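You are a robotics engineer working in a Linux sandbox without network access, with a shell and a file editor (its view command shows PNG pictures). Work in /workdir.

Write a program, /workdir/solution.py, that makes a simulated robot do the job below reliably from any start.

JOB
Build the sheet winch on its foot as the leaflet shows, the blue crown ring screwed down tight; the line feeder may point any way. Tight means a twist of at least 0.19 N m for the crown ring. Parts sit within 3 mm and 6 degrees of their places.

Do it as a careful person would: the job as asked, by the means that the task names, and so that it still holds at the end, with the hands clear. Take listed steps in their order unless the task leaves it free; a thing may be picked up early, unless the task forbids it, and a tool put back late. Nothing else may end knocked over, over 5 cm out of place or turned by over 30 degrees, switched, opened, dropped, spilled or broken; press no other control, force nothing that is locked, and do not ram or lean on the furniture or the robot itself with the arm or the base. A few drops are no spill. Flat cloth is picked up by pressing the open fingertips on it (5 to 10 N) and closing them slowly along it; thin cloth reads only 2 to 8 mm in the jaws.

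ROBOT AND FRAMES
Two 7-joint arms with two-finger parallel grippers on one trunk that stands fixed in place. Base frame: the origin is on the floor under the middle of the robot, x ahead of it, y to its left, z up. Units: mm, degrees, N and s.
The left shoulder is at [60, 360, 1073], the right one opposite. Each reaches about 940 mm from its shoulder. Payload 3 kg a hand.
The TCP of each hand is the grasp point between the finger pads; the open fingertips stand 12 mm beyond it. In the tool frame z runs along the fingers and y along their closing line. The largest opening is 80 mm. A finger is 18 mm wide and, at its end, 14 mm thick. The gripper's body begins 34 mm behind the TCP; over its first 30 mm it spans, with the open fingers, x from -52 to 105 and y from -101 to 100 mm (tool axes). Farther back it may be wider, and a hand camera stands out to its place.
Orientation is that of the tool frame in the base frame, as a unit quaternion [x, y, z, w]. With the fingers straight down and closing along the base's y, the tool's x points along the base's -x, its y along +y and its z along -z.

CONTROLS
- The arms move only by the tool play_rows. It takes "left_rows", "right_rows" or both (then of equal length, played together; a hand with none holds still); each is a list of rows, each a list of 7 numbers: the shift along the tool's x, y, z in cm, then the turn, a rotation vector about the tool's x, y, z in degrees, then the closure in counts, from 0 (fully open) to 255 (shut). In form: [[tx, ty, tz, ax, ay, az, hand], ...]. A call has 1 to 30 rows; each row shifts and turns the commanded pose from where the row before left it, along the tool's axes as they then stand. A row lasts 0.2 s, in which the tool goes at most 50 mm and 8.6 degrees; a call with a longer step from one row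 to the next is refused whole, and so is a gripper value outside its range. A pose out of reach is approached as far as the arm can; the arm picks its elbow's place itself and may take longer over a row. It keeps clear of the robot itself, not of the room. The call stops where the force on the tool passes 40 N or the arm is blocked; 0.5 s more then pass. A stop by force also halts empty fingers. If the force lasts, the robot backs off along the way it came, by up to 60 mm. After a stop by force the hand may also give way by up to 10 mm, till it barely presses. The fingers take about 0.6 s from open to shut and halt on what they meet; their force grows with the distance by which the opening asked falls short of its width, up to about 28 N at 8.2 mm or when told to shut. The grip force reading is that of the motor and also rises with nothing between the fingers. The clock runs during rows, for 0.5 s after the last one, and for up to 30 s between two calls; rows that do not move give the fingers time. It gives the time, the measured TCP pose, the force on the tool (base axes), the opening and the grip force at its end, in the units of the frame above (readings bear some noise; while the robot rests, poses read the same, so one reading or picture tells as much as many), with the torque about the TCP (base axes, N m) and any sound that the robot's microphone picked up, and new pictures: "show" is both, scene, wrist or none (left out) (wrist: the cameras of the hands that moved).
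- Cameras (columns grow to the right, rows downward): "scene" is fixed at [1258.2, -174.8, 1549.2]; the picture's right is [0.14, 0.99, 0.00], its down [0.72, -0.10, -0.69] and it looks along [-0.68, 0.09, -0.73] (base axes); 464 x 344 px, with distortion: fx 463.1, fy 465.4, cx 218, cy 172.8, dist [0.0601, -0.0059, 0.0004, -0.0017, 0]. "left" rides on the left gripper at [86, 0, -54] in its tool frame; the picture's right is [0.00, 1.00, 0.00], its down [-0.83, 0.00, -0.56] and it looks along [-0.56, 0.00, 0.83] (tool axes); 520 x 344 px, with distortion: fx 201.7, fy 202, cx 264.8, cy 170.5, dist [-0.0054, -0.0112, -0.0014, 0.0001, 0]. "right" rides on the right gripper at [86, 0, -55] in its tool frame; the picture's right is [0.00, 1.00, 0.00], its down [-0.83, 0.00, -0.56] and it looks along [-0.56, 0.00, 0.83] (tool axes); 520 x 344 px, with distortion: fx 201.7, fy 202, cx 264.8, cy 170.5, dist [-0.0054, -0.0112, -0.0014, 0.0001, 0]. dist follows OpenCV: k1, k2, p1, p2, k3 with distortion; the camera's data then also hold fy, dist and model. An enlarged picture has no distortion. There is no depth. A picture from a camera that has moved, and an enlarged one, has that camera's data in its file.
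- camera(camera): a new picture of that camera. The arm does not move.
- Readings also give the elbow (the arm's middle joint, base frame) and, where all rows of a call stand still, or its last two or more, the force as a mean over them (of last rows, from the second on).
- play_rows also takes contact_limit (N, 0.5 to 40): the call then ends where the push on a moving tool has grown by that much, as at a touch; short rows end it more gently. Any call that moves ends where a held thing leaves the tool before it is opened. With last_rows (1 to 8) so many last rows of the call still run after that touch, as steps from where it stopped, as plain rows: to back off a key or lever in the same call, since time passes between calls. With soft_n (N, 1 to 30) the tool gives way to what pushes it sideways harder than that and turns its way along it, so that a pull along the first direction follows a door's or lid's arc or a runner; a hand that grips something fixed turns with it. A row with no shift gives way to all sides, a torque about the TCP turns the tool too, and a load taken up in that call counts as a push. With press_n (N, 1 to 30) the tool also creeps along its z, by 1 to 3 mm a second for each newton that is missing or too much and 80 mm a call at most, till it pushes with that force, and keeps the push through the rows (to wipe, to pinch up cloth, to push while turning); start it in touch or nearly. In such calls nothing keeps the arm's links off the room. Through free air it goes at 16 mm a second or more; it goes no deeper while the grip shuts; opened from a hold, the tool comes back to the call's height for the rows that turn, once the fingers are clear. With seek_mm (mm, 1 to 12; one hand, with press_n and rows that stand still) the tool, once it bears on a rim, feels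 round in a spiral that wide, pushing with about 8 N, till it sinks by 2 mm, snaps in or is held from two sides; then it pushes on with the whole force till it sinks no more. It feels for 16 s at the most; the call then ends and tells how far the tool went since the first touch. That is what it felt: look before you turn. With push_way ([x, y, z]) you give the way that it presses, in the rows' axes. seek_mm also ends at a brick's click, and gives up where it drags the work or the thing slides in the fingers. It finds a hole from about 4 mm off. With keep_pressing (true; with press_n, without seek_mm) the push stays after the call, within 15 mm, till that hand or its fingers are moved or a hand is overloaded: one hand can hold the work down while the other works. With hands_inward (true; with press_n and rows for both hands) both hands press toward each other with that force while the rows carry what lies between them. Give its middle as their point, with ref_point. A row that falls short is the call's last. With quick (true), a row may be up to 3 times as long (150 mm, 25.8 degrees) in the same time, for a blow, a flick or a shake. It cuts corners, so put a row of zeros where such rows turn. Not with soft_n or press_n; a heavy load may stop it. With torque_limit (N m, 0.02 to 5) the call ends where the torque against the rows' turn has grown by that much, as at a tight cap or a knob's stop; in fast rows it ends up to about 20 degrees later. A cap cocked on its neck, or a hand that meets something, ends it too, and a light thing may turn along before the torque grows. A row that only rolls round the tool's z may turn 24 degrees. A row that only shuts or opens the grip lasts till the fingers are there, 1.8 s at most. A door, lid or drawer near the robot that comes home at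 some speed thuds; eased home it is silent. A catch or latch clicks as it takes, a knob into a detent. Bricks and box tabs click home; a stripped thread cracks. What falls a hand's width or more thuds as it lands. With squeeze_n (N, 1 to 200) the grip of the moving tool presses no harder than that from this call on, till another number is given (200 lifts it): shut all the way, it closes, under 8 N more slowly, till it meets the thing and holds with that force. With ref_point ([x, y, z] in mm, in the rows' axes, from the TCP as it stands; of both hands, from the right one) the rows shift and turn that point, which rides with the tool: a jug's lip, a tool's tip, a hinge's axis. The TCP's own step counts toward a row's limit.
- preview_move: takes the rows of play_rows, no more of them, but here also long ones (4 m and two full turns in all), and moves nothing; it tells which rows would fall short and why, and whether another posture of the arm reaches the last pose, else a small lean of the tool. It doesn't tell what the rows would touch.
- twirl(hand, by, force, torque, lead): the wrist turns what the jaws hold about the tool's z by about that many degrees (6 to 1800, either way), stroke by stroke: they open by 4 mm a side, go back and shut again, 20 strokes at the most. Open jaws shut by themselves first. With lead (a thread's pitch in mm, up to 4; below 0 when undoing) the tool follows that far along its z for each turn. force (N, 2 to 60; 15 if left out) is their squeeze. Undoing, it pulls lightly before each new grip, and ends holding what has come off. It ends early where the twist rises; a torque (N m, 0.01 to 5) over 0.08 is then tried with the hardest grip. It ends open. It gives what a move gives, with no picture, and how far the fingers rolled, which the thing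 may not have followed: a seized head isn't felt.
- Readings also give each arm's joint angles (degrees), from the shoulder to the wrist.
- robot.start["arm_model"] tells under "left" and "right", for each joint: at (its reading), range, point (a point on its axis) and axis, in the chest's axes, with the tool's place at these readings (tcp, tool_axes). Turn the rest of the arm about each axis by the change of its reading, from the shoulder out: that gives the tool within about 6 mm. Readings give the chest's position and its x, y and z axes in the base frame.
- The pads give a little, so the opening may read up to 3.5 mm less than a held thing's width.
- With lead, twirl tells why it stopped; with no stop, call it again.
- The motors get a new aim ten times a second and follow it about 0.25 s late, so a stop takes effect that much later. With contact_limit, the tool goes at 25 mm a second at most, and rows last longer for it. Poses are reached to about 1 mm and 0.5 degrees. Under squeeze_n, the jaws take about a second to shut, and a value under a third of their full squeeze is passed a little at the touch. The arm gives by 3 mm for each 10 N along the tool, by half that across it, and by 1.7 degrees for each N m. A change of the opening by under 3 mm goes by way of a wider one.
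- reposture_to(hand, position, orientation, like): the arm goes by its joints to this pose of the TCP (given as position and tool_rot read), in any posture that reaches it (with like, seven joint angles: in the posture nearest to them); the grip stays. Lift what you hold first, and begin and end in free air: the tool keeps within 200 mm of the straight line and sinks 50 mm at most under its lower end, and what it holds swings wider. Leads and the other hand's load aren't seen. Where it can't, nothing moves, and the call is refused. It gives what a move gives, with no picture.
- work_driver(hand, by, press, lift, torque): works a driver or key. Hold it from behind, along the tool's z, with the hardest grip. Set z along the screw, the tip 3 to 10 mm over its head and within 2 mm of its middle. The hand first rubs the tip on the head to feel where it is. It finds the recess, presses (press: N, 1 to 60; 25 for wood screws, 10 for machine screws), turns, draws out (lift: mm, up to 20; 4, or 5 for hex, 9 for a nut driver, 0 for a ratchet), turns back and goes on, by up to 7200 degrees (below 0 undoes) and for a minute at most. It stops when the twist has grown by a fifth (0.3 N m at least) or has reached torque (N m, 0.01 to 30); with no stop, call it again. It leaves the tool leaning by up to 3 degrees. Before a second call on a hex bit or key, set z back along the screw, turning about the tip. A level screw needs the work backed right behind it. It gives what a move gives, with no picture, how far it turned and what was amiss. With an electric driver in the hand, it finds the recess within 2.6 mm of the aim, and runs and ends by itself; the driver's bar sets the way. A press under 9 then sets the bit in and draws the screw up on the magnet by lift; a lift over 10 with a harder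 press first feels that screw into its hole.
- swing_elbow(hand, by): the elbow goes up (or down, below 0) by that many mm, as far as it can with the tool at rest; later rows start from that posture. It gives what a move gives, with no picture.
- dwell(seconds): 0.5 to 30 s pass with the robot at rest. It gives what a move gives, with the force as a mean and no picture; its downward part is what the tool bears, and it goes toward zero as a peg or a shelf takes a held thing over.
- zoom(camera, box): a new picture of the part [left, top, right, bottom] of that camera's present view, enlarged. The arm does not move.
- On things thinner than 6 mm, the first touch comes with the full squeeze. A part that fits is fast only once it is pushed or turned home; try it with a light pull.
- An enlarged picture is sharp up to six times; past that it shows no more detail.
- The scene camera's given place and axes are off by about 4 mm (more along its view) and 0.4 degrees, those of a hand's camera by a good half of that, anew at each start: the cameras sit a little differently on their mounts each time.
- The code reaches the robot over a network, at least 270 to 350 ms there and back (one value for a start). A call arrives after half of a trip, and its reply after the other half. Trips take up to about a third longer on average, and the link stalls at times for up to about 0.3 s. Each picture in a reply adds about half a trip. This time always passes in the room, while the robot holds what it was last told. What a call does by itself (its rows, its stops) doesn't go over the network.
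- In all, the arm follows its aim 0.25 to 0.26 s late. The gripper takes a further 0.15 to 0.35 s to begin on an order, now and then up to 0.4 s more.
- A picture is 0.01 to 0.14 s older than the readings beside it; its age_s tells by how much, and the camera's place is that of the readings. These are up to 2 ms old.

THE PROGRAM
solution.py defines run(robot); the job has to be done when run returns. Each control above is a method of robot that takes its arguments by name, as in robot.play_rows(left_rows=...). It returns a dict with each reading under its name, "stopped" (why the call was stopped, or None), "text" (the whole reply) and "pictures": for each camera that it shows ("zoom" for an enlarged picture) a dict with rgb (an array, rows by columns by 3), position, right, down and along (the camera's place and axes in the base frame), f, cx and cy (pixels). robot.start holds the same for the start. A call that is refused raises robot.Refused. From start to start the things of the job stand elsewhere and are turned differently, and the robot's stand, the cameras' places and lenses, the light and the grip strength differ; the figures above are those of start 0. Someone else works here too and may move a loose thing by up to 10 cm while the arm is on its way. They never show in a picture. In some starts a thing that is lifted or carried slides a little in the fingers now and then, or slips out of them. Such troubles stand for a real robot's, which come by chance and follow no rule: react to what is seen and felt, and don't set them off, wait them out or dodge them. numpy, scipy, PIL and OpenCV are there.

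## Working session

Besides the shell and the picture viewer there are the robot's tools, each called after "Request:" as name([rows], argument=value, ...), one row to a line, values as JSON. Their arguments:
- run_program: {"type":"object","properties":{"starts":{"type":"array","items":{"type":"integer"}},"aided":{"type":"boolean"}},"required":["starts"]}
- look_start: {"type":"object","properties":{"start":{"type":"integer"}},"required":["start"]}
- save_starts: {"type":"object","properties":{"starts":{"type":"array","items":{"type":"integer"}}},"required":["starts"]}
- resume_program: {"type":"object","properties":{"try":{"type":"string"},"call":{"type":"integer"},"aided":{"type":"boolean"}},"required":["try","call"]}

Start 0 reads:
time: 0.0
left_position: [617.8, 225.7, 1031.3]
left_tool_rot: [0.0, 1.0, 0.0, 0.0]
left_wrist_force: [0.3, -0.4, 0.1]
left_torque: [0.0, 0.01, 0.01]
left_opening: 79.9
left_grasp_force: 0.1
left_joint angles: [8.5, 6.6, 5.1, 116.3, -0.7, 57.1, 14.0]
left_elbow: [177.0, 336.5, 1378.7]
right_position: [537.6, -219.4, 1138.9]
right_tool_rot: [0.0, 1.0, 0.0, 0.0]
right_wrist_force: [0.0, 0.5, 0.3]
right_torque: [-0.01, -0.02, 0.0]
right_opening: 80.1
right_grasp_force: 0.1
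right_joint angles: [10.3, -11.0, 5.7, 120.9, 1.2, 70.1, 15.5]
right_elbow: [77.0, -346.6, 1399.4]
chest position: [-0.0, -0.1, 1072.9]
chest axes: [[1.0, 0.0, 0.0], [0.0, 1.0, 0.0], [0.0, 0.0, 1.0]]
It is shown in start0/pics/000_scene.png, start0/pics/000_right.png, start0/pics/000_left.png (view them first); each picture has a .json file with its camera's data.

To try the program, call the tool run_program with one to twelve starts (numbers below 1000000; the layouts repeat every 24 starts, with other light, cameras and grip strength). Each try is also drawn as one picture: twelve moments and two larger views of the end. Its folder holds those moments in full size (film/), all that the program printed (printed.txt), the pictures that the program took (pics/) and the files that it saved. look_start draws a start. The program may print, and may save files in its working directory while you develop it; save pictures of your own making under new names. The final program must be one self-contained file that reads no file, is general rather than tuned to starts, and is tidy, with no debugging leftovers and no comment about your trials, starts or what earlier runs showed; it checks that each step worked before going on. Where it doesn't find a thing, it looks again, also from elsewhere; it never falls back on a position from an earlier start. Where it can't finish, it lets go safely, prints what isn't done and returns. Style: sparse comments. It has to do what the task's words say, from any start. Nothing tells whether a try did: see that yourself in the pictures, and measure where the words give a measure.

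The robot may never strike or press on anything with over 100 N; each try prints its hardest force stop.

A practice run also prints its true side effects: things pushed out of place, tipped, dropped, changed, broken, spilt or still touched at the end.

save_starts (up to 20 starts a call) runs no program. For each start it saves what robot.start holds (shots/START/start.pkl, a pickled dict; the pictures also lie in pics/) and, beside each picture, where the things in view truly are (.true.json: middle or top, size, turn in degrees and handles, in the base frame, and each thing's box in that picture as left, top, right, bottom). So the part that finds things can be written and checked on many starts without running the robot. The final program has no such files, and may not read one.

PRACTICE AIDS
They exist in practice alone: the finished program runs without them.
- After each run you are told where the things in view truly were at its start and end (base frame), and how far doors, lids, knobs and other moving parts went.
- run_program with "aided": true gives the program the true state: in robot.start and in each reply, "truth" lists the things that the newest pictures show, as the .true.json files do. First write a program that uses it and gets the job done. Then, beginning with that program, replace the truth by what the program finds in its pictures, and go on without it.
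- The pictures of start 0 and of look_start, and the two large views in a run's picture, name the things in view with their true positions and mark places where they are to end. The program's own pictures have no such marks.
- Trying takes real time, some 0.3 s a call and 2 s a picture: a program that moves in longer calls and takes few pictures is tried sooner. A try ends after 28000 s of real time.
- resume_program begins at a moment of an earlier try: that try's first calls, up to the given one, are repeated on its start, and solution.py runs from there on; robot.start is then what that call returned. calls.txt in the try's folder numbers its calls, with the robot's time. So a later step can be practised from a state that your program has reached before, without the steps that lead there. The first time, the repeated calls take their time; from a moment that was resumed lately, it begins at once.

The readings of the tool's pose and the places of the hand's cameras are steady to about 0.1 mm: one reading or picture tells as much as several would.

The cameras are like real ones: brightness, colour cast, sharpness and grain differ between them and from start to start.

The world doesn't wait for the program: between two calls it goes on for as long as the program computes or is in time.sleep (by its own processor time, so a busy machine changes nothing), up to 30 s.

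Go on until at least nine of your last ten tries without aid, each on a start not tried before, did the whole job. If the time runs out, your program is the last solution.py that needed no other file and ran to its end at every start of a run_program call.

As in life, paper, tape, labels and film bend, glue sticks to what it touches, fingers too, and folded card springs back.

```bash
cd /workdir; ls -laR . | head -50; for f in start0/pics/*.json; do echo $f; cat $f; echo; done; nproc; free -g; python3 -c "import cv2, scipy, numpy, sys; print(cv2.__version__, scipy.__version__, numpy.__version__, sys.version)"
```

```text
.:
total 16
drwxr-xr-x  4 agent agent 4096 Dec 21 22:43 .
drwxr-xr-x 22 root  root  4096 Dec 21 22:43 ..
drwxr-xr-x  2 agent agent 4096 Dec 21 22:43 pics
drwxr-xr-x  3 agent agent 4096 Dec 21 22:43 start0

./pics:
total 8
drwxr-xr-x 2 agent agent 4096 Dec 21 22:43 .
drwxr-xr-x 4 agent agent 4096 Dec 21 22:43 ..

./start0:
total 12
drwxr-xr-x 3 agent agent 4096 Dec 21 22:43 .
drwxr-xr-x 4 agent agent 4096 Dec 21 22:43 ..
drwxr-xr-x 2 agent agent 4096 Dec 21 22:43 pics

./start0/pics:
total 804
drwxr-xr-x 2 agent agent   4096 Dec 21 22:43 .
drwxr-xr-x 3 agent agent   4096 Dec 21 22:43 ..
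-rw-r--r-- 1 agent agent    272 Jan  1  1970 000_left.json
-rw-r--r-- 1 agent agent 274159 Jan  1  1970 000_left.png
-rw-r--r-- 1 agent agent    274 Jan  1  1970 000_right.json
-rw-r--r-- 1 agent agent 283970 Jan  1  1970 000_right.png
-rw-r--r-- 1 agent agent    275 Jan  1  1970 000_scene.json
-rw-r--r-- 1 agent agent 240132 Jan  1  1970 000_scene.png
start0/pics/000_left.json
{"position": [531.7, 225.4, 1086.2], "right": [0.0017, 1.0, 0.0023], "down": [0.8268, -0.0028, 0.5626], "along": [0.5626, 0.001, -0.8268], "f": 201.7, "cx": 264.8, "cy": 170.5, "fy": 202.0, "dist": [-0.0054, -0.0112, -0.0014, 0.0001, 0], "model": "radial", "age_s": 0.027}
start0/pics/000_right.json
{"position": [451.2, -218.3, 1193.1], "right": [0.0014, 1.0, 0.0023], "down": [0.8268, -0.0024, 0.5624], "along": [0.5624, 0.0011, -0.8268], "f": 201.7, "cx": 264.8, "cy": 170.5, "fy": 202.0, "dist": [-0.0054, -0.0112, -0.0014, 0.0001, 0], "model": "radial", "age_s": 0.026}
start0/pics/000_scene.json
{"position": [1258.2, -174.8, 1549.2], "right": [0.1369, 0.9906, 0.0], "down": [0.7201, -0.0995, -0.6867], "along": [-0.6802, 0.094, -0.7269], "f": 463.1, "cx": 218.0, "cy": 172.8, "fy": 465.4, "dist": [0.0601, -0.0059, 0.0004, -0.0017, 0], "model": "radial", "age_s": 0.109}
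2
               total        used        free      shared  buff/cache   available
Mem:               3           0           3           0           0           3
Swap:              0           0           0
4.12.0 1.16.1 2.3.5 3.13.15 (main, Aug  5 2026, 12:25:43) [GCC 15.3.0]
```

View /workdir/start0/pics/000_scene.png

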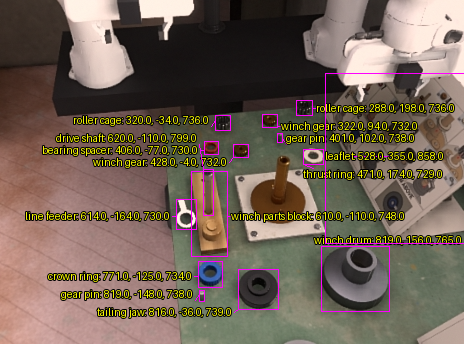

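View /workdir/start0/pics/000_right.png

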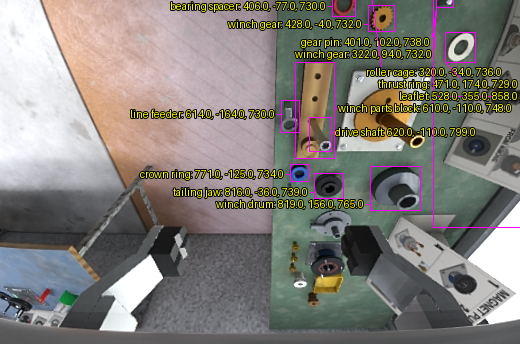

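View /workdir/start0/pics/000_left.png

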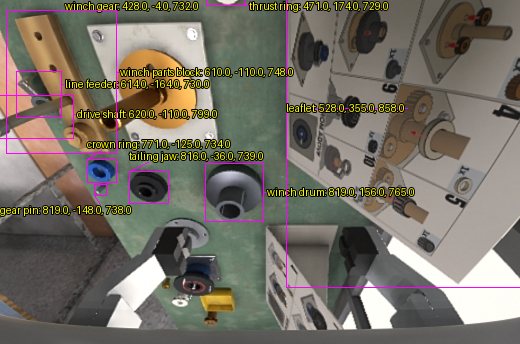

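Request:
save_starts(starts=[0,1,2,3,4,5,6,7,8,9,10,11,12,13,14,15,16,17,18,19])

```text
shots/0: start.pkl, pics/000_scene.true.json, pics/000_right.true.json, pics/000_left.true.json
shots/1: start.pkl, pics/000_scene.true.json, pics/000_right.true.json, pics/000_left.true.json
shots/2: start.pkl, pics/000_scene.true.json, pics/000_right.true.json, pics/000_left.true.json
shots/3: start.pkl, pics/000_scene.true.json, pics/000_right.true.json, pics/000_left.true.json
shots/4: start.pkl, pics/000_scene.true.json, pics/000_right.true.json, pics/000_left.true.json
shots/5: start.pkl, pics/000_scene.true.json, pics/000_right.true.json, pics/000_left.true.json
shots/6: start.pkl, pics/000_scene.true.json, pics/000_right.true.json, pics/000_left.true.json
shots/7: start.pkl, pics/000_scene.true.json, pics/000_right.true.json, pics/000_left.true.json
shots/8: start.pkl, pics/000_scene.true.json, pics/000_right.true.json, pics/000_left.true.json
shots/9: start.pkl, pics/000_scene.true.json, pics/000_right.true.json, pics/000_left.true.json
shots/10: start.pkl, pics/000_scene.true.json, pics/000_right.true.json, pics/000_left.true.json
shots/11: start.pkl, pics/000_scene.true.json, pics/000_right.true.json, pics/000_left.true.json
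shots/12: start.pkl, pics/000_scene.true.json, pics/000_right.true.json, pics/000_left.true.json
shots/13: start.pkl, pics/000_scene.true.json, pics/000_right.true.json, pics/000_left.true.json
shots/14: start.pkl, pics/000_scene.true.json, pics/000_right.true.json, pics/000_left.true.json
shots/15: start.pkl, pics/000_scene.true.json, pics/000_right.true.json, pics/000_left.true.json
shots/16: start.pkl, pics/000_scene.true.json, pics/000_right.true.json, pics/000_left.true.json
shots/17: start.pkl, pics/000_scene.true.json, pics/000_right.true.json, pics/000_left.true.json
shots/18: start.pkl, pics/000_scene.true.json, pics/000_right.true.json, pics/000_left.true.json
shots/19: start.pkl, pics/000_scene.true.json, pics/000_right.true.json, pics/000_left.true.json
```

Request:
look_start(start=1)

```text
time: 0.0
left_position: [624.3, 210.0, 1126.1]
left_tool_rot: [0.0, 1.0, 0.0, 0.0]
left_wrist_force: [-0.9, -0.1, -0.3]
left_torque: [-0.01, -0.03, -0.01]
left_opening: 80.0
left_grasp_force: 0.1
left_joint angles: [9.7, 4.4, 5.4, 104.8, -0.4, 70.8, 15.2]
left_elbow: [165.4, 335.2, 1380.3]
right_position: [503.7, -267.5, 1083.6]
right_tool_rot: [0.0, 1.0, 0.0, 0.0]
right_wrist_force: [0.7, 0.4, 0.0]
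right_torque: [-0.01, 0.01, 0.01]
right_opening: 80.0
right_grasp_force: 0.0
right_joint angles: [6.5, -16.8, 5.0, 135.0, 1.6, 61.8, 10.4]
right_elbow: [44.4, -358.8, 1397.9]
chest position: [0.1, 0.0, 1073.1]
chest axes: [[1.0, 0.0004, 0.0], [-0.0004, 1.0, 0.0], [0.0, 0.0, 1.0]]
pictures: runs/002_start1/pics/000_scene.png, runs/002_start1/pics/000_right.png, runs/002_start1/pics/000_left.png
```

```bash
cd /workdir; cat shots/0/pics/000_scene.true.json; echo; cat shots/0/pics/000_left.true.json; echo; python3 -c "
import pickle
d=pickle.load(open('shots/0/start.pkl','rb'))
for k,v in d.items():
    if k=='pictures':
        for c,p in v.items(): print(c,{a:(b if a!='rgb' else b.shape) for a,b in p.items()})
    else: print(k,v)
"
```

```text
{"time_s": 0.0, "things": [{"name": "gear pin", "centre": [819.0, -148.0, 738.0], "size": [10.0, 10.0, 27.0], "yaw": 82.0, "tilt": 0, "foot_top_z": [725.0, 752.0], "box": [199, 290, 204, 301]}, {"name": "winch gear", "centre": [428.0, -4.0, 732.0], "size": [38.0, 38.0, 14.0], "yaw": -59.0, "tilt": 0, "foot_top_z": [725.0, 739.0], "box": [233, 144, 248, 157]}, {"name": "roller cage", "centre": [288.0, 198.0, 736.0], "size": [40.0, 40.0, 22.0], "yaw": 133.0, "tilt": 0, "foot_top_z": [725.0, 747.0], "box": [296, 100, 312, 115]}, {"name": "gear pin", "centre": [401.0, 102.0, 738.0], "size": [10.0, 10.0, 27.0], "yaw": 89.0, "tilt": 0, "foot_top_z": [725.0, 752.0], "box": [277, 133, 282, 142]}, {"name": "winch gear", "centre": [322.0, 94.0, 732.0], "size": [38.0, 38.0, 14.0], "yaw": -146.0, "tilt": 0, "foot_top_z": [725.0, 739.0], "box": [262, 114, 277, 127]}, {"name": "roller cage", "centre": [320.0, -34.0, 736.0], "size": [40.0, 40.0, 22.0], "yaw": -68.0, "tilt": 0, "foot_top_z": [725.0, 747.0], "box": [215, 115, 230, 130]}, {"name":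 "thrust ring", "centre": [471.0, 174.0, 729.0], "size": [50.0, 50.0, 8.0], "yaw": -103.0, "tilt": 0, "foot_top_z": [725.0, 733.0], "box": [303, 149, 323, 164]}, {"name": "bearing spacer", "centre": [406.0, -77.0, 730.0], "size": [37.0, 37.0, 10.0], "yaw": -17.0, "tilt": 0, "foot_top_z": [725.0, 735.0], "box": [204, 141, 218, 154]}, {"name": "winch drum", "centre": [819.0, 156.0, 765.0], "size": [126.0, 126.0, 80.0], "yaw": -10.0, "tilt": 0, "foot_top_z": [725.0, 805.0], "box": [321, 246, 389, 311]}, {"name": "tailing jaw", "centre": [816.0, -36.0, 739.0], "size": [76.0, 76.0, 27.0], "yaw": 164.0, "tilt": 0, "foot_top_z": [725.0, 752.0], "box": [238, 269, 278, 309]}, {"name": "line feeder", "centre": [614.0, -164.0, 730.0], "size": [68.0, 42.0, 31.0], "yaw": -171.0, "tilt": 20, "foot_top_z": [704.0, 756.0], "box": [176, 199, 196, 229]}, {"name": "drive shaft", "centre": [620.0, -110.0, 799.0], "size": [21.0, 21.0, 140.0], "yaw": 0.0, "tilt": 0, "foot_top_z": [729.0, 869.0], "box": [203, 169, 213, 215]}, {"name": "crown ring", "centre": [771.0, -125.0, 734.0], "size": [48.0, 48.0, 18.0], "yaw": -4.0, "tilt": 0, "foot_top_z": [725.0, 743.0], "box": [198, 261, 222, 287]}, {"name": "leaflet", "centre": [528.0, 355.0, 858.0], "size": [420.0, 193.0, 265.0], "yaw": 3.0, "tilt": 0, "foot_top_z": [725.0, 990.0], "box": [325, 73, 466, 243]}, {"name": "winch parts block", "centre": [610.0, -110.0, 748.0], "size": [220.0, 56.0, 47.0], "yaw": 0.0, "tilt": 0, "foot_top_z": [725.0, 772.0], "box": [191, 171, 227, 256]}]}
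{"time_s": 0.0, "things": [{"name": "gear pin", "centre": [819.0, -148.0, 738.0], "size": [10.0, 10.0, 27.0], "yaw": 82.0, "tilt": 0, "foot_top_z": [725.0, 752.0], "box": [94, 184, 106, 195]}, {"name": "winch gear", "centre": [428.0, -4.0, 732.0], "size": [38.0, 38.0, 14.0], "yaw": -59.0, "tilt": 0, "foot_top_z": [725.0, 739.0], "box": [65, -59, 103, -32]}, {"name": "roller cage", "centre": [288.0, 198.0, 736.0], "size": [40.0, 40.0, 22.0], "yaw": 133.0, "tilt": 0, "foot_top_z": [725.0, 747.0]}, {"name": "gear pin", "centre": [401.0, 102.0, 738.0], "size": [10.0, 10.0, 27.0], "yaw": 89.0, "tilt": 0, "foot_top_z": [725.0, 752.0]}, {"name": "winch gear", "centre": [322.0, 94.0, 732.0], "size": [38.0, 38.0, 14.0], "yaw": -146.0, "tilt": 0, "foot_top_z": [725.0, 739.0]}, {"name": "roller cage", "centre": [320.0, -34.0, 736.0], "size": [40.0, 40.0, 22.0], "yaw": -68.0, "tilt": 0, "foot_top_z": [725.0, 747.0]}, {"name": "thrust ring", "centre": [471.0, 174.0, 729.0], "size": [50.0, 50.0, 8.0], "yaw": -103.0, "tilt": 0, "foot_top_z": [725.0, 733.0], "box": [206, -46, 245, 5]}, {"name": "bearing spacer", "centre": [406.0, -77.0, 730.0], "size": [37.0, 37.0, 10.0], "yaw": -17.0, "tilt": 0, "foot_top_z": [725.0, 735.0]}, {"name": "winch drum", "centre": [819.0, 156.0, 765.0], "size": [126.0, 126.0, 80.0], "yaw": -10.0, "tilt": 0, "foot_top_z": [725.0, 805.0], "box": [205, 163, 263, 221]}, {"name": "tailing jaw", "centre": [816.0, -36.0, 739.0], "size": [76.0, 76.0, 27.0], "yaw": 164.0, "tilt": 0, "foot_top_z": [725.0, 752.0], "box": [129, 171, 168, 203]}, {"name": "line feeder", "centre": [614.0, -164.0, 730.0], "size": [68.0, 42.0, 31.0], "yaw": -171.0, "tilt": 20, "foot_top_z": [704.0, 756.0], "box": [16, 71, 61, 117]}, {"name": "drive shaft", "centre": [620.0, -110.0, 799.0], "size":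 [21.0, 21.0, 140.0], "yaw": 0.0, "tilt": 0, "foot_top_z": [729.0, 869.0], "box": [-16, 95, 73, 138]}, {"name": "crown ring", "centre": [771.0, -125.0, 734.0], "size": [48.0, 48.0, 18.0], "yaw": -4.0, "tilt": 0, "foot_top_z": [725.0, 743.0], "box": [87, 159, 116, 182]}, {"name": "leaflet", "centre": [528.0, 355.0, 858.0], "size": [420.0, 193.0, 265.0], "yaw": 3.0, "tilt": 0, "foot_top_z": [725.0, 990.0], "box": [286, -67, 569, 287]}, {"name": "winch parts block", "centre": [610.0, -110.0, 748.0], "size": [220.0, 56.0, 47.0], "yaw": 0.0, "tilt": 0, "foot_top_z": [725.0, 772.0], "box": [6, 10, 116, 153]}]}
stopped None
text time: 0.0
left_position: [617.8, 225.7, 1031.3]
left_tool_rot: [0.0, 1.0, 0.0, 0.0]
left_wrist_force: [0.3, -0.4, 0.1]
left_torque: [0.0, 0.01, 0.01]
left_opening: 79.9
left_grasp_force: 0.1
left_joint angles: [8.5, 6.6, 5.1, 116.3, -0.7, 57.1, 14.0]
left_elbow: [177.0, 336.5, 1378.7]
right_position: [537.6, -219.4, 1138.9]
right_tool_rot: [0.0, 1.0, 0.0, 0.0]
right_wrist_force: [0.0, 0.5, 0.3]
right_torque: [-0.01, -0.02, 0.0]
right_opening: 80.1
right_grasp_force: 0.1
right_joint angles: [10.3, -11.0, 5.7, 120.9, 1.2, 70.1, 15.5]
right_elbow: [77.0, -346.6, 1399.4]
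chest position: [-0.0, -0.1, 1072.9]
chest axes: [[1.0, 0.0, 0.0], [0.0, 1.0, 0.0], [0.0, 0.0, 1.0]]
time 0.0
left_position [617.8, 225.7, 1031.3]
left_tool_rot [0.0, 1.0, 0.0, 0.0]
left_wrist_force [0.3, -0.4, 0.1]
left_torque [0.0, 0.01, 0.01]
left_opening 79.9
left_grasp_force 0.1
left_joint angles [8.5, 6.6, 5.1, 116.3, -0.7, 57.1, 14.0]
left_elbow [177.0, 336.5, 1378.7]
right_position [537.6, -219.4, 1138.9]
right_tool_rot [0.0, 1.0, 0.0, 0.0]
right_wrist_force [0.0, 0.5, 0.3]
right_torque [-0.01, -0.02, 0.0]
right_opening 80.1
right_grasp_force 0.1
right_joint angles [10.3, -11.0, 5.7, 120.9, 1.2, 70.1, 15.5]
right_elbow [77.0, -346.6, 1399.4]
chest position [-0.0, -0.1, 1072.9]
chest axes [[1.0, 0.0, 0.0], [0.0, 1.0, 0.0], [0.0, 0.0, 1.0]]
scene {'position': array([1258.2, -174.8, 1549.2]), 'right': array([0.1369, 0.9906, 0.    ]), 'down': array([ 0.7201, -0.0995, -0.6867]), 'along': array([-0.6802,  0.094 , -0.7269]), 'f': 463.1, 'cx': 218.0, 'cy': 172.8, 'fy': 465.4, 'dist': array([ 0.0601, -0.0059,  0.0004, -0.0017,  0.    ]), 'model': 'radial', 'age_s': 0.109, 'rgb': (344, 464, 3)}
right {'position': array([ 451.2, -218.3, 1193.1]), 'right': array([0.0014, 1.    , 0.0023]), 'down': array([ 0.8268, -0.0024,  0.5624]), 'along': array([ 0.5624,  0.0011, -0.8268]), 'f': 201.7, 'cx': 264.8, 'cy': 170.5, 'fy': 202.0, 'dist': array([-0.0054, -0.0112, -0.0014,  0.0001,  0.    ]), 'model': 'radial', 'age_s': 0.026, 'rgb': (344, 520, 3)}
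left {'position': array([ 531.7,  225.4, 1086.2]), 'right': array([0.0017, 1.    , 0.0023]), 'down': array([ 0.8268, -0.0028,  0.5626]), 'along': array([ 0.5626,  0.001 , -0.8268]), 'f': 201.7, 'cx': 264.8, 'cy': 170.5, 'fy': 202.0, 'dist': array([-0.0054, -0.0112, -0.0014,  0.0001,  0.    ]), 'model': 'radial', 'age_s': 0.027, 'rgb': (344, 520, 3)}
arm_model {'left': {'at': [8.55, 6.63, 5.14, 116.25, -0.7, 57.14, 14.03], 'range': [[-164.0, 164.0], [-99.0, 99.0], [-164.0, 164.0], [6.0, 174.0], [-164.0, 164.0], [-33.0, 179.0], [-209.0, 119.0]], 'point': [[60.0, 360.0, 0.0], [60.0, 360.0, 0.0], [96.1, 354.6, 313.9], [175.7, 335.1, 304.4], [532.3, 247.0, 165.4], [532.3, 247.0, 165.4], [617.7, 225.7, 58.4]], 'axis': [[0.0, 0.0, -1.0], [0.1486, 0.9889, 0.0], [-0.1142, 0.0172, -0.9933], [0.236, 0.9717, -0.0103], [-0.815, 0.2037, 0.5425], [0.2425, 0.9701, 0.0], [-0.0001, 0.0001, 1.0]], 'slides': [False, False, False, False, False, False, False], 'tcp': [617.7, 225.7, -41.6], 'tool_axes': [[-1.0, 0.0, -0.0001], [0.0, 1.0, -0.0001], [0.0001, -0.0001, -1.0]]}, 'right': {'at': [10.31, -11.03, 5.67, 120.87, 1.15, 70.12, 15.48], 'range': [[-164.0, 164.0], [-99.0, 99.0], [-164.0, 164.0], [6.0, 174.0], [-164.0, 164.0], [-33.0, 179.0], [-209.0, 119.0]], 'point': [[60.0, -360.0, 0.0], [60.0, -360.0, 0.0], [0.5, -370.8, 310.2], [78.3, -348.4, 325.9], [452.9, -242.9, 272.8], [452.9, -242.9, 272.8], [537.7, -219.4, 165.8]], 'axis': [[0.0, 0.0, 1.0], [-0.1789, 0.9839, 0.0], [-0.1883, -0.0342, 0.9815], [-0.2735, 0.9617, -0.0189], [0.9063, 0.251, -0.3401], [-0.2669, 0.9637, 0.0], [0.0, 0.0, -1.0]], 'slides': [False, False, False, False, False, False, False], 'tcp': [537.7, -219.4, 65.8], 'tool_axes': [[-1.0, 0.0, 0.0], [0.0, 1.0, 0.0], [0.0, 0.0, -1.0]]}}
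```

```bash
cd /workdir; mkdir -p tmp; python3 -c "
import cv2, numpy as np
for k in range(2):
    ims=[cv2.imread(f'shots/{i}/pics/000_scene.png') for i in range(k*10,k*10+10)]
    print([i.shape for i in ims])
    ims=[cv2.resize(i,(464,344)) for i in ims]+[np.zeros((344,464,3),np.uint8)]*2
    cv2.imwrite(f'tmp/m{k}.png',np.vstack([np.hstack(ims[j*4:j*4+4]) for j in range(3)]))
"
```

```text
[(344, 464, 3), (344, 464, 3), (344, 464, 3), (344, 464, 3), (344, 464, 3), (344, 464, 3), (344, 464, 3), (344, 464, 3), (344, 464, 3), (344, 464, 3)]
[(344, 464, 3), (344, 464, 3), (344, 464, 3), (344, 464, 3), (344, 464, 3), (344, 464, 3), (344, 464, 3), (344, 464, 3), (344, 464, 3), (344, 464, 3)]
```

View /workdir/tmp/m0.png

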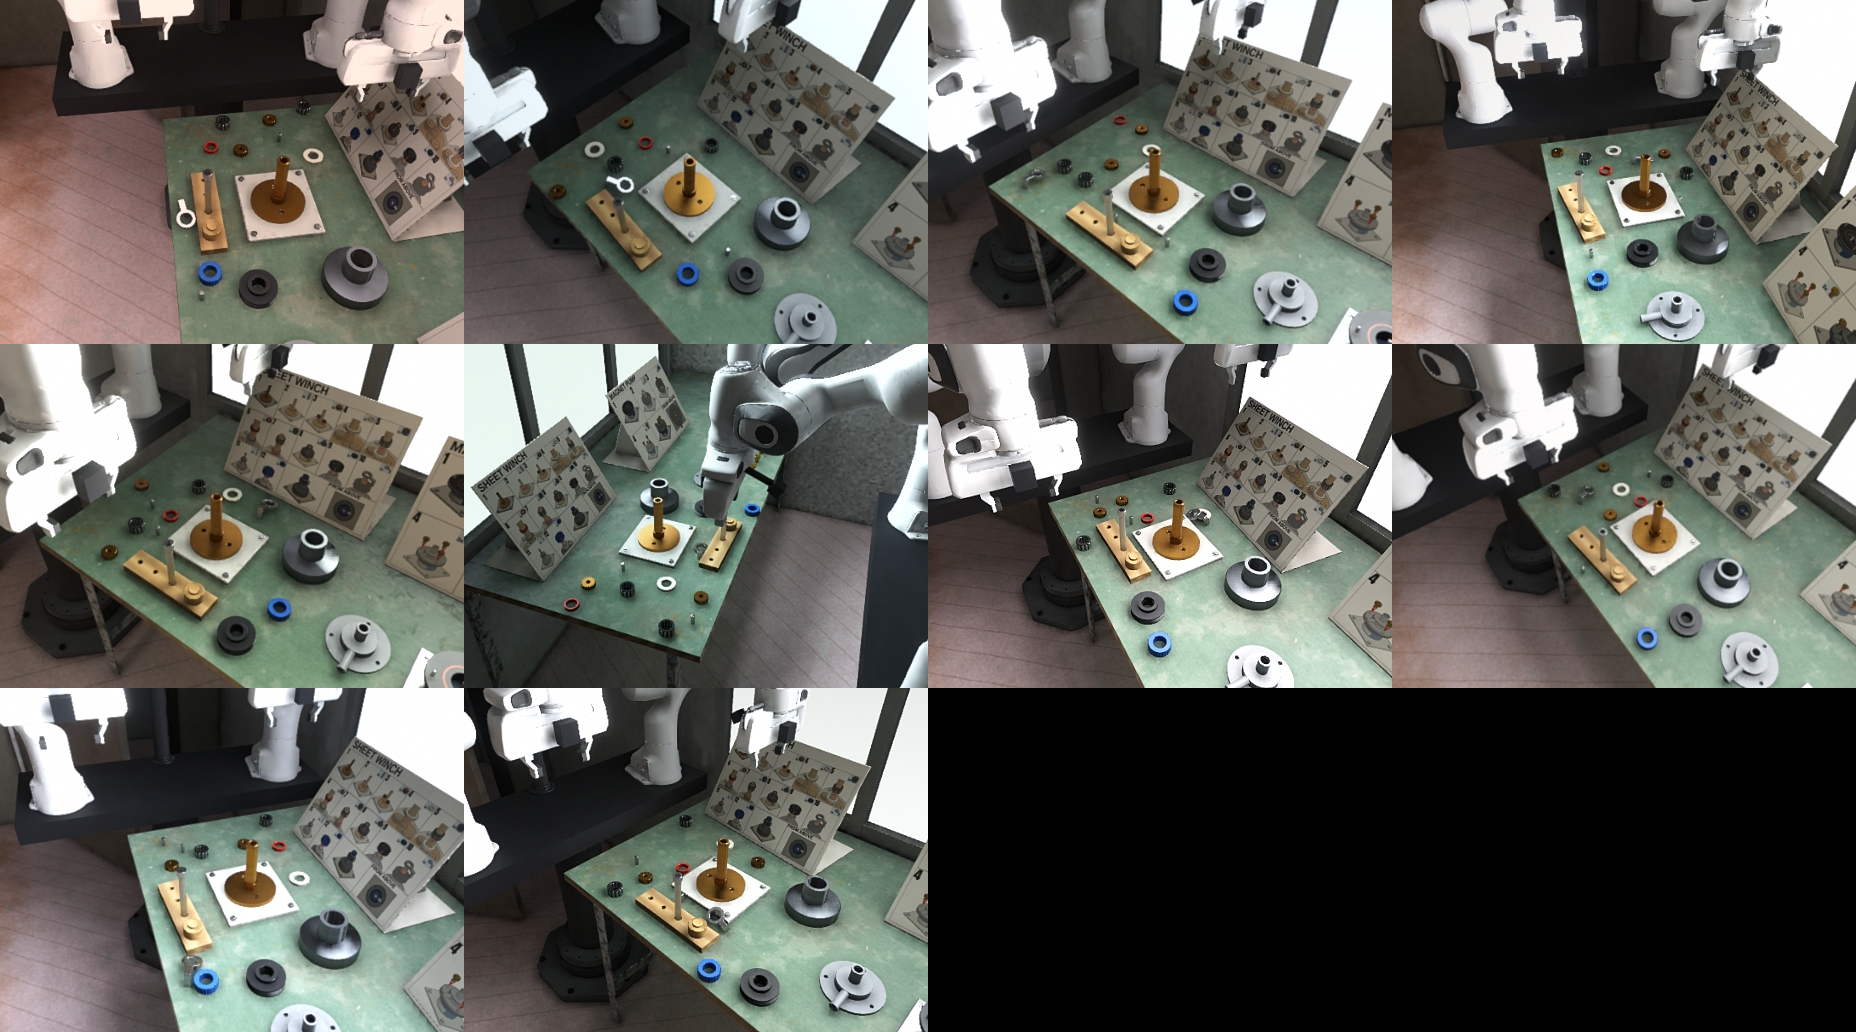

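View /workdir/tmp/m1.png

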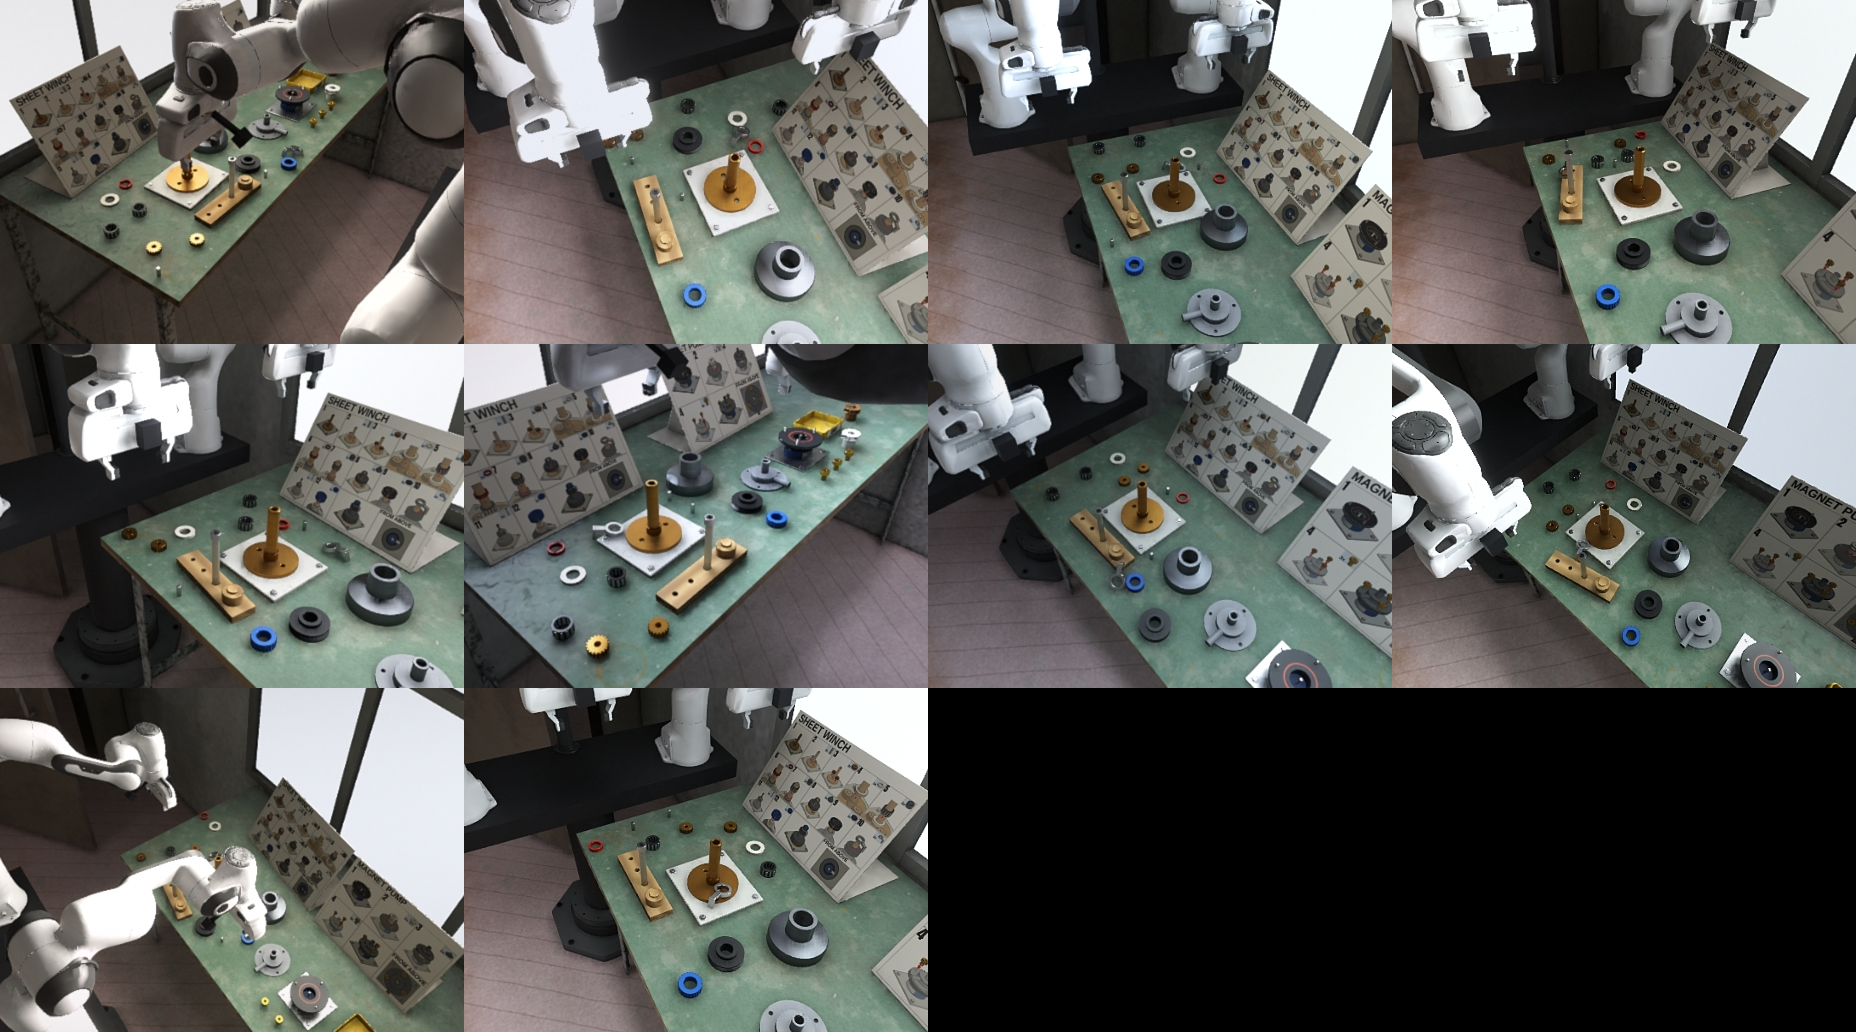

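```bash
cd /workdir; python3 -c "
import json,pickle
for i in range(20):
    th={}
    for c in ['scene','left','right']:
        for t in json.load(open(f'shots/{i}/pics/000_{c}.true.json'))['things']:
            th[(t['name'],tuple(t.get('centre',t.get('top',[]))))]=t
    d=pickle.load(open(f'shots/{i}/start.pkl','rb'))
    print(i,'L',d['left_position'],'R',d['right_position'],'chest',d['chest position'],'cam',d['pictures']['scene']['position'])
    print('   ','; '.join('%s %d,%d,%d y%d%s'%(k[0].replace('winch ',''),*k[1],t['yaw'],(' t%d'%t['tilt'] if t['tilt'] else '')) for k,t in sorted(th.items())))
"
```

```text
0 L [617.8, 225.7, 1031.3] R [537.6, -219.4, 1138.9] chest [-0.0, -0.1, 1072.9] cam [1258.2 -174.8 1549.2]
    bearing spacer 406,-77,730 y-17; crown ring 771,-125,734 y-4; drive shaft 620,-110,799 y0; gear pin 401,102,738 y89; gear pin 819,-148,738 y82; leaflet 528,355,858 y3; line feeder 614,-164,730 y-171 t20; roller cage 288,198,736 y133; roller cage 320,-34,736 y-68; tailing jaw 816,-36,739 y164; thrust ring 471,174,729 y-103; drum 819,156,765 y-10; gear 322,94,732 y-146; gear 428,-4,732 y-59; parts block 610,-110,748 y0
1 L [624.3, 210.0, 1126.1] R [503.7, -267.5, 1083.6] chest [0.1, 0.0, 1073.1] cam [ 979.3 -323.8 1607.8]
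    bearing spacer 415,80,730 y-138; crown ring 750,-91,734 y94; drive shaft 578,-123,799 y-4; gear pin 477,104,738 y142; gear pin 775,7,738 y57; leaflet 629,354,858 y-4; line feeder 469,-54,730 y-146 t20; roller cage 417,-22,736 y158; roller cage 544,197,736 y-57; tailing jaw 838,-3,739 y5; thrust ring 339,-30,729 y-115; drum 813,149,765 y-97; gear 326,87,732 y-115; gear 382,-172,732 y-87; parts block 568,-122,748 y-4
2 L [654.1, 239.6, 1083.6] R [593.2, -288.0, 1096.2] chest [0.2, -0.1, 1072.8] cam [1087.9 -538.8 1484. ]
    bearing spacer 322,229,730 y58; crown ring 847,-132,734 y78; drive shaft 620,-110,799 y0; gear pin 595,-69,738 y73; gear pin 729,-44,738 y-132; leaflet 658,374,858 y-1; line feeder 339,-107,730 y-79 t20; roller cage 365,-25,736 y-167; roller cage 444,-23,736 y-59; tailing jaw 828,-31,739 y-29; thrust ring 488,183,729 y-139; drum 797,138,765 y-55; gear 404,235,732 y92; gear 448,65,732 y173; parts block 610,-110,748 y0
3 L [595.3, 268.5, 1059.9] R [491.2, -185.5, 1082.1] chest [-0.1, 0.0, 1073.1] cam [1575.8 -268.1 1604.8]
    bearing spacer 463,-25,730 y64; crown ring 860,-132,734 y110; drive shaft 633,-128,799 y9; gear pin 649,140,738 y-52; gear pin 781,-131,738 y-35; leaflet 620,351,858 y3; line feeder 440,96,730 y-85 t20; roller cage 398,-72,736 y2; roller cage 536,200,736 y167; tailing jaw 804,-11,739 y-10; thrust ring 370,22,729 y-16; drum 805,143,765 y-114; gear 340,-150,732 y-172; gear 424,170,732 y172; parts block 623,-130,748 y9
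4 L [563.5, 275.1, 1031.2] R [627.0, -275.1, 1099.2] chest [0.2, 0.0, 1072.9] cam [1043.6 -520.2 1516.4]
    bearing spacer 467,51,730 y119; crown ring 828,-22,734 y11; drive shaft 614,-109,799 y0; gear pin 408,48,738 y178; gear pin 481,-12,738 y117; leaflet 676,367,858 y-2; line feeder 643,215,730 y-89 t20; roller cage 427,-29,736 y-172; roller cage 457,174,736 y97; tailing jaw 791,-123,739 y4; thrust ring 543,208,729 y177; drum 812,133,765 y-19; gear 329,90,732 y-40; gear 436,-125,732 y-100; parts block 604,-109,748 y0
5 L [497.2, 219.6, 1072.2] R [578.0, -173.9, 1034.1] chest [-0.0, 0.1, 1073.2] cam [ 312.9  994.1 1638.1]
    bearing spacer 856,300,730 y-155; crown ring 530,-249,734 y-81; drive shaft 572,-67,799 y-92; gear pin 554,244,738 y143; gear pin 792,139,738 y135; housing nut 590,-490,739 y-90; line feeder 620,-8,740 y104 t180; pump housing 702,-385,753 y-90; roller cage 604,290,736 y12; roller cage 747,208,736 y126; tailing jaw 668,-206,739 y-86; thrust ring 662,148,729 y-102; drum 822,-187,765 y-113; gear 560,164,732 y-118; gear 852,222,732 y97; parts block 573,-57,748 y-92
6 L [525.9, 379.0, 1109.0] R [660.2, -196.3, 1038.3] chest [-0.0, 0.1, 1072.9] cam [1215.6 -257.2 1423.6]
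    bearing spacer 478,135,730 y-104; crown ring 846,-30,734 y-84; drive shaft 571,17,799 y0; gear pin 339,37,738 y169; gear pin 474,86,738 y65; leaflet 606,439,858 y-4; line feeder 545,264,732 y14 t24; roller cage 387,261,736 y-59; roller cage 497,-64,736 y-176; tailing jaw 755,-9,739 y21; thrust ring 536,284,729 y178; drum 812,236,765 y-78; gear 371,104,732 y-60; gear 394,23,732 y53; parts block 561,17,748 y0
7 L [564.9, 403.4, 1100.1] R [518.0, -119.1, 1081.1] chest [0.0, 0.3, 1073.1] cam [1017.4 -293.4 1591.7]
    bearing spacer 494,196,730 y156; crown ring 820,-46,734 y-110; drive shaft 596,-11,799 y4; gear pin 426,282,738 y66; gear pin 588,-70,738 y-50; leaflet 564,456,858 y0; line feeder 379,77,730 y-65 t20; roller cage 313,8,736 y-74; roller cage 481,309,736 y-148; tailing jaw 839,55,739 y-8; thrust ring 422,177,729 y15; drum 822,197,765 y84; gear 315,187,732 y-40; gear 482,93,732 y-135; parts block 586,-12,748 y4
8 L [488.7, 176.9, 1093.0] R [573.6, -283.3, 1132.6] chest [-0.1, 0.0, 1072.8] cam [1335.  -261.7 1421.5]
    bearing spacer 459,193,730 y-67; crown ring 830,-124,734 y149; drive shaft 650,-121,799 y5; gear pin 355,-106,738 y-73; gear pin 400,-63,738 y127; leaflet 605,365,858 y2; line feeder 794,-145,730 y-26 t20; roller cage 333,207,736 y22; roller cage 427,-18,736 y177; tailing jaw 856,-11,739 y59; thrust ring 601,185,729 y146; drum 812,149,765 y159; gear 423,106,732 y177; gear 456,-106,732 y-113; parts block 640,-122,748 y5
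9 L [606.3, 195.0, 1037.6] R [467.8, -247.6, 1118.7] chest [-0.0, 0.1, 1073.0] cam [1120.  -594.7 1430.2]
    bearing spacer 487,38,730 y118; crown ring 765,-165,734 y78; drive shaft 620,-110,799 y0; gear pin 380,-33,738 y159; gear pin 574,-54,738 y-62; leaflet 550,367,858 y-5; line feeder 687,-50,747 y-13 t149; roller cage 332,206,736 y117; roller cage 432,-147,736 y-113; tailing jaw 860,-123,739 y-4; thrust ring 495,203,729 y12; drum 811,150,765 y-170; gear 448,-60,732 y-8; gear 616,198,732 y-38; parts block 610,-110,748 y0
10 L [515.1, 223.3, 1060.8] R [628.5, -306.7, 1040.6] chest [0.0, -0.1, 1073.0] cam [  38.4  832.9 1592.5]
    bearing spacer 886,103,730 y-55; crown ring 549,-246,734 y103; drive shaft 600,-14,799 y-95; gear pin 577,-159,738 y-140; gear pin 590,300,738 y105; housing nut 590,-560,739 y-90; housing nut 590,-490,739 y-90; line feeder 572,-310,730 y63 t20; pump housing 702,-385,753 y-90; roller cage 775,166,736 y-52; roller cage 779,264,736 y80; tailing jaw 650,-177,739 y-93; thrust ring 873,177,729 y2; drum 822,-210,765 y17; gear 583,164,732 y86; gear 652,247,732 y41
11 L [608.9, 239.7, 1080.9] R [634.9, -234.3, 1083.9] chest [-0.1, -0.0, 1072.9] cam [1080.3 -251.2 1671.4]
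    bearing spacer 517,167,730 y-159; crown ring 813,-125,734 y47; drive shaft 625,-137,799 y-4; gear pin 444,-140,738 y152; gear pin 586,-63,738 y101; leaflet 695,318,858 y-2; line feeder 473,141,730 y-53 t20; roller cage 331,56,736 y-83; roller cage 429,284,736 y115; tailing jaw 435,13,739 y-115; thrust ring 417,163,729 y-158; drum 835,73,765 y-6; gear 361,-175,732 y135; gear 366,-103,732 y0; parts block 615,-136,748 y-4
12 L [555.6, 203.7, 1109.4] R [558.8, -250.2, 1083.3] chest [0.2, -0.1, 1073.0] cam [1541.1 -326.2 1695.2]
    bearing spacer 573,211,730 y-85; crown ring 810,-127,734 y-103; drive shaft 620,-95,799 y7; gear pin 508,170,738 y31; gear pin 724,-162,738 y-57; leaflet 650,368,858 y5; line feeder 487,96,730 y-114 t20; roller cage 324,-101,736 y20; roller cage 328,35,736 y-169; tailing jaw 839,-27,739 y-99; thrust ring 427,166,729 y161; drum 768,133,765 y49; gear 449,-24,732 y-17; gear 460,-138,732 y89; parts block 610,-96,748 y7
13 L [552.1, 289.1, 1100.5] R [562.5, -267.3, 1093.1] chest [0.0, -0.1, 1073.0] cam [1310.  -289.7 1386.1]
    bearing spacer 341,180,730 y107; crown ring 881,-132,734 y53; drive shaft 558,-116,799 y-17; gear pin 317,-64,738 y34; gear pin 471,38,738 y-1; leaflet 501,369,858 y-1; line feeder 464,-104,739 y159 t4; roller cage 442,-4,736 y6; roller cage 445,90,736 y-50; tailing jaw 797,-42,739 y-85; thrust ring 531,195,729 y145; drum 815,118,765 y105; gear 366,98,732 y-170; gear 375,-135,732 y142; parts block 549,-113,748 y-17
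14 L [523.8, 293.6, 1055.7] R [606.3, -174.5, 1040.6] chest [-0.2, 0.0, 1073.0] cam [1221.6 -506.2 1370.4]
    bearing spacer 565,234,730 y81; crown ring 814,-69,734 y-171; drive shaft 647,-45,799 y-6; gear pin 613,264,738 y-165; gear pin 614,-116,738 y-8; leaflet 668,420,858 y-3; line feeder 727,247,730 y-5 t20; roller cage 435,244,736 y112; roller cage 511,160,736 y84; tailing jaw 841,24,739 y160; thrust ring 438,24,729 y-40; drum 883,182,765 y-84; gear 361,-86,732 y-176; gear 448,-58,732 y-123; parts block 637,-44,748 y-6
15 L [665.7, 111.7, 1113.8] R [605.2, -285.4, 1043.1] chest [0.1, -0.1, 1072.9] cam [ 190.8  518.5 1354.4]
    bearing spacer 880,157,730 y82; crown ring 581,-244,734 y-64; drive shaft 593,-3,799 y-90; gear pin 751,-142,738 y22; gear pin 829,-143,738 y98; housing nut 590,-490,739 y-90; line feeder 833,52,736 y50 t9; pump housing 702,-385,753 y-90; roller cage 690,275,736 y-42; roller cage 714,131,736 y117; tailing jaw 673,-256,739 y3; thrust ring 787,182,729 y75; drum 842,-236,765 y-82; gear 567,163,732 y-127; gear 616,259,732 y-60; parts block 593,7,748 y-90
16 L [601.0, 292.9, 1068.6] R [545.4, -181.3, 1080.8] chest [-0.2, -0.1, 1072.8] cam [1116.5 -308.5 1587.5]
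    bearing spacer 631,240,730 y170; crown ring 761,-47,734 y-154; drive shaft 607,-36,799 y2; gear pin 586,219,738 y96; gear pin 729,34,738 y-171; leaflet 657,420,858 y-2; line feeder 721,-68,739 y128 t36; roller cage 366,71,736 y-93; roller cage 374,-53,736 y-100; tailing jaw 875,-79,739 y-174; thrust ring 373,191,729 y-105; drum 820,79,765 y2; gear 461,227,732 y164; gear 466,146,732 y-133; parts block 597,-36,748 y2
17 L [473.1, 265.4, 1111.0] R [603.5, -265.7, 1058.6] chest [0.1, 0.2, 1073.1] cam [ 975.8 -346.1 1613.1]
    bearing spacer 489,211,730 y36; crown ring 873,-135,734 y144; drive shaft 669,-100,799 y12; gear pin 505,33,738 y-82; gear pin 510,103,738 y175; leaflet 596,367,858 y1; line feeder 603,-49,744 y-63 t24; roller cage 345,53,736 y44; roller cage 369,154,736 y132; tailing jaw 854,-38,739 y-106; thrust ring 607,201,729 y-149; drum 809,116,765 y75; gear 459,34,732 y167; gear 468,-44,732 y178; parts block 659,-102,748 y12
18 L [637.5, 185.7, 1083.3] R [567.6, -350.5, 1084.6] chest [-0.1, -0.0, 1073.1] cam [ 116.8 -899.9 2251.9]
    bearing spacer 900,303,730 y74; crown ring 691,-272,734 y-50; drive shaft 576,25,799 y-101; gear pin 610,-226,738 y-44; gear pin 659,3,738 y16; housing nut 590,-490,739 y-90; line feeder 811,82,736 y-68 t30; pump housing 702,-385,753 y-90; roller cage 677,219,736 y-7; roller cage 678,143,736 y170; tailing jaw 596,-146,739 y-108; thrust ring 904,229,729 y-8; drum 828,-221,765 y-26; gear 566,265,732 y-155; gear 766,174,732 y61; parts block 578,35,748 y-101
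19 L [472.9, 343.3, 1056.2] R [407.6, -48.1, 1107.6] chest [-0.0, 0.1, 1073.1] cam [1186.7 -216.9 1488.5]
    bearing spacer 350,-63,730 y61; crown ring 823,-18,734 y157; drive shaft 542,0,799 y0; gear pin 317,168,738 y77; gear pin 326,54,738 y133; leaflet 574,482,858 y0; line feeder 658,139,747 y-64 t11; roller cage 411,77,736 y-116; roller cage 627,300,736 y102; tailing jaw 792,81,739 y23; thrust ring 541,318,729 y-157; drum 826,237,765 y-69; gear 390,187,732 y125; gear 441,301,732 y-112; parts block 532,0,748 y0
```

```bash
cd /workdir; cat > solution.py <<'EOF'
import numpy as np
def run(robot):
    # start 4: leaflet zooms
    for box in ([220,10,430,190],[230,20,330,110],[290,40,380,130],[335,60,425,150],[220,70,310,160],[290,105,400,195]):
        r=robot.zoom(camera='scene',box=box)
        print(r['text'], r['pictures']['zoom']['rgb'].shape)
        print({k:v for k,v in r['pictures']['zoom'].items() if k!='rgb'})
EOF
```

```text
(no output)
```

Request:
run_program(starts=[4])

```text
start 4: the program ran to its end; ended at 3 s after 6 calls; force stops 0; side effects: none; picture: runs/003_start4/film.png
truly, at the start (base frame, mm): gear pin middle [408.0, 48.0, 738.0], turned 178.0 degrees; winch gear middle [329.0, 90.0, 732.0], turned -40.0 degrees; roller cage middle [427.0, -29.0, 736.0], turned -172.0 degrees; gear pin middle [481.0, -12.0, 738.0], turned 117.0 degrees; winch gear middle [436.0, -125.0, 732.0], turned -100.0 degrees; roller cage middle [457.0, 174.0, 736.0], turned 97.0 degrees; thrust ring middle [543.0, 208.0, 729.0], turned 177.0 degrees; bearing spacer middle [467.0, 51.0, 730.0], turned 119.0 degrees; winch drum middle [812.0, 133.0, 765.0], turned -19.0 degrees; tailing jaw middle [791.0, -123.0, 739.0], turned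 4.0 degrees; line feeder middle [643.0, 215.0, 730.0], turned -89.0 degrees; drive shaft middle [614.0, -109.0, 799.0], turned 0.0 degrees; crown ring middle [828.0, -22.0, 734.0], turned 11.0 degrees; leaflet middle [676.0, 367.0, 858.0], turned -2.0 degrees; winch parts block middle [604.0, -109.0, 748.0], turned 0.0 degrees
truly, at the end (base frame, mm): gear pin middle [408.0, 48.0, 738.0], turned 178.0 degrees; winch gear middle [329.0, 90.0, 732.0], turned -40.0 degrees; roller cage middle [427.0, -29.0, 736.0], turned -172.0 degrees; gear pin middle [481.0, -12.0, 738.0], turned 117.0 degrees; winch gear middle [436.0, -125.0, 732.0], turned -100.0 degrees; roller cage middle [457.0, 174.0, 736.0], turned 97.0 degrees; thrust ring middle [543.0, 208.0, 729.0], turned 177.0 degrees; bearing spacer middle [467.0, 51.0, 730.0], turned 119.0 degrees; winch drum middle [812.0, 133.0, 765.0], turned -19.0 degrees; tailing jaw middle [791.0, -123.0, 739.0], turned 4.0 degrees; line feeder middle [643.0, 215.0, 730.0], turned -89.0 degrees; drive shaft middle [614.0, -109.0, 799.0], turned 0.0 degrees; crown ring middle [828.0, -22.0, 734.0], turned 11.0 degrees; leaflet middle [676.0, 367.0, 858.0], turned -2.0 degrees; winch parts block middle [604.0, -109.0, 748.0], turned 0.0 degrees
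1.96 times; it has an f, cx and cy of its own (348, 464, 3)
{'position': array([1043.6, -520.2, 1516.4]), 'right': array([0.8021, 0.5971, 0.    ]), 'down': array([ 0.4194, -0.5634, -0.7118]), 'along': array([-0.425 ,  0.571 , -0.7024]), 'f': 872.9, 'cx': 24.8, 'cy': 314.4, 'age_s': 0.056}
3.92 times; it has an f, cx and cy of its own (348, 464, 3)
{'position': array([1043.6, -520.2, 1516.4]), 'right': array([0.8021, 0.5971, 0.    ]), 'down': array([ 0.4194, -0.5634, -0.7118]), 'along': array([-0.425 ,  0.571 , -0.7024]), 'f': 1748.3, 'cx': -10.3, 'cy': 591.7, 'age_s': 0.07}
3.91 times; it has an f, cx and cy of its own (348, 464, 3)
{'position': array([1043.6, -520.2, 1516.4]), 'right': array([0.8021, 0.5971, 0.    ]), 'down': array([ 0.4194, -0.5634, -0.7118]), 'along': array([-0.425 ,  0.571 , -0.7024]), 'f': 1745.0, 'cx': -222.8, 'cy': 513.3, 'age_s': 0.075}
3.91 times; it has an f, cx and cy of its own (348, 464, 3)
{'position': array([1043.6, -520.2, 1516.4]), 'right': array([0.8021, 0.5971, 0.    ]), 'down': array([ 0.4194, -0.5634, -0.7118]), 'along': array([-0.425 ,  0.571 , -0.7024]), 'f': 1745.0, 'cx': -396.0, 'cy': 435.7, 'age_s': 0.09}
3.90 times; it has an f, cx and cy of its own (348, 464, 3)
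{'position': array([1043.6, -520.2, 1516.4]), 'right': array([0.8021, 0.5971, 0.    ]), 'down': array([ 0.4194, -0.5634, -0.7118]), 'along': array([-0.425 ,  0.571 , -0.7024]), 'f': 1740.0, 'cx': 49.0, 'cy': 397.4, 'age_s': 0.095}
3.89 times; it has an f, cx and cy of its own (348, 464, 3)
{'position': array([1043.6, -520.2, 1516.4]), 'right': array([0.8021, 0.5971, 0.    ]), 'down': array([ 0.4194, -0.5634, -0.7118]), 'along': array([-0.425 ,  0.571 , -0.7024]), 'f': 1738.3, 'cx': -259.7, 'cy': 262.0, 'age_s': 0.11}
```

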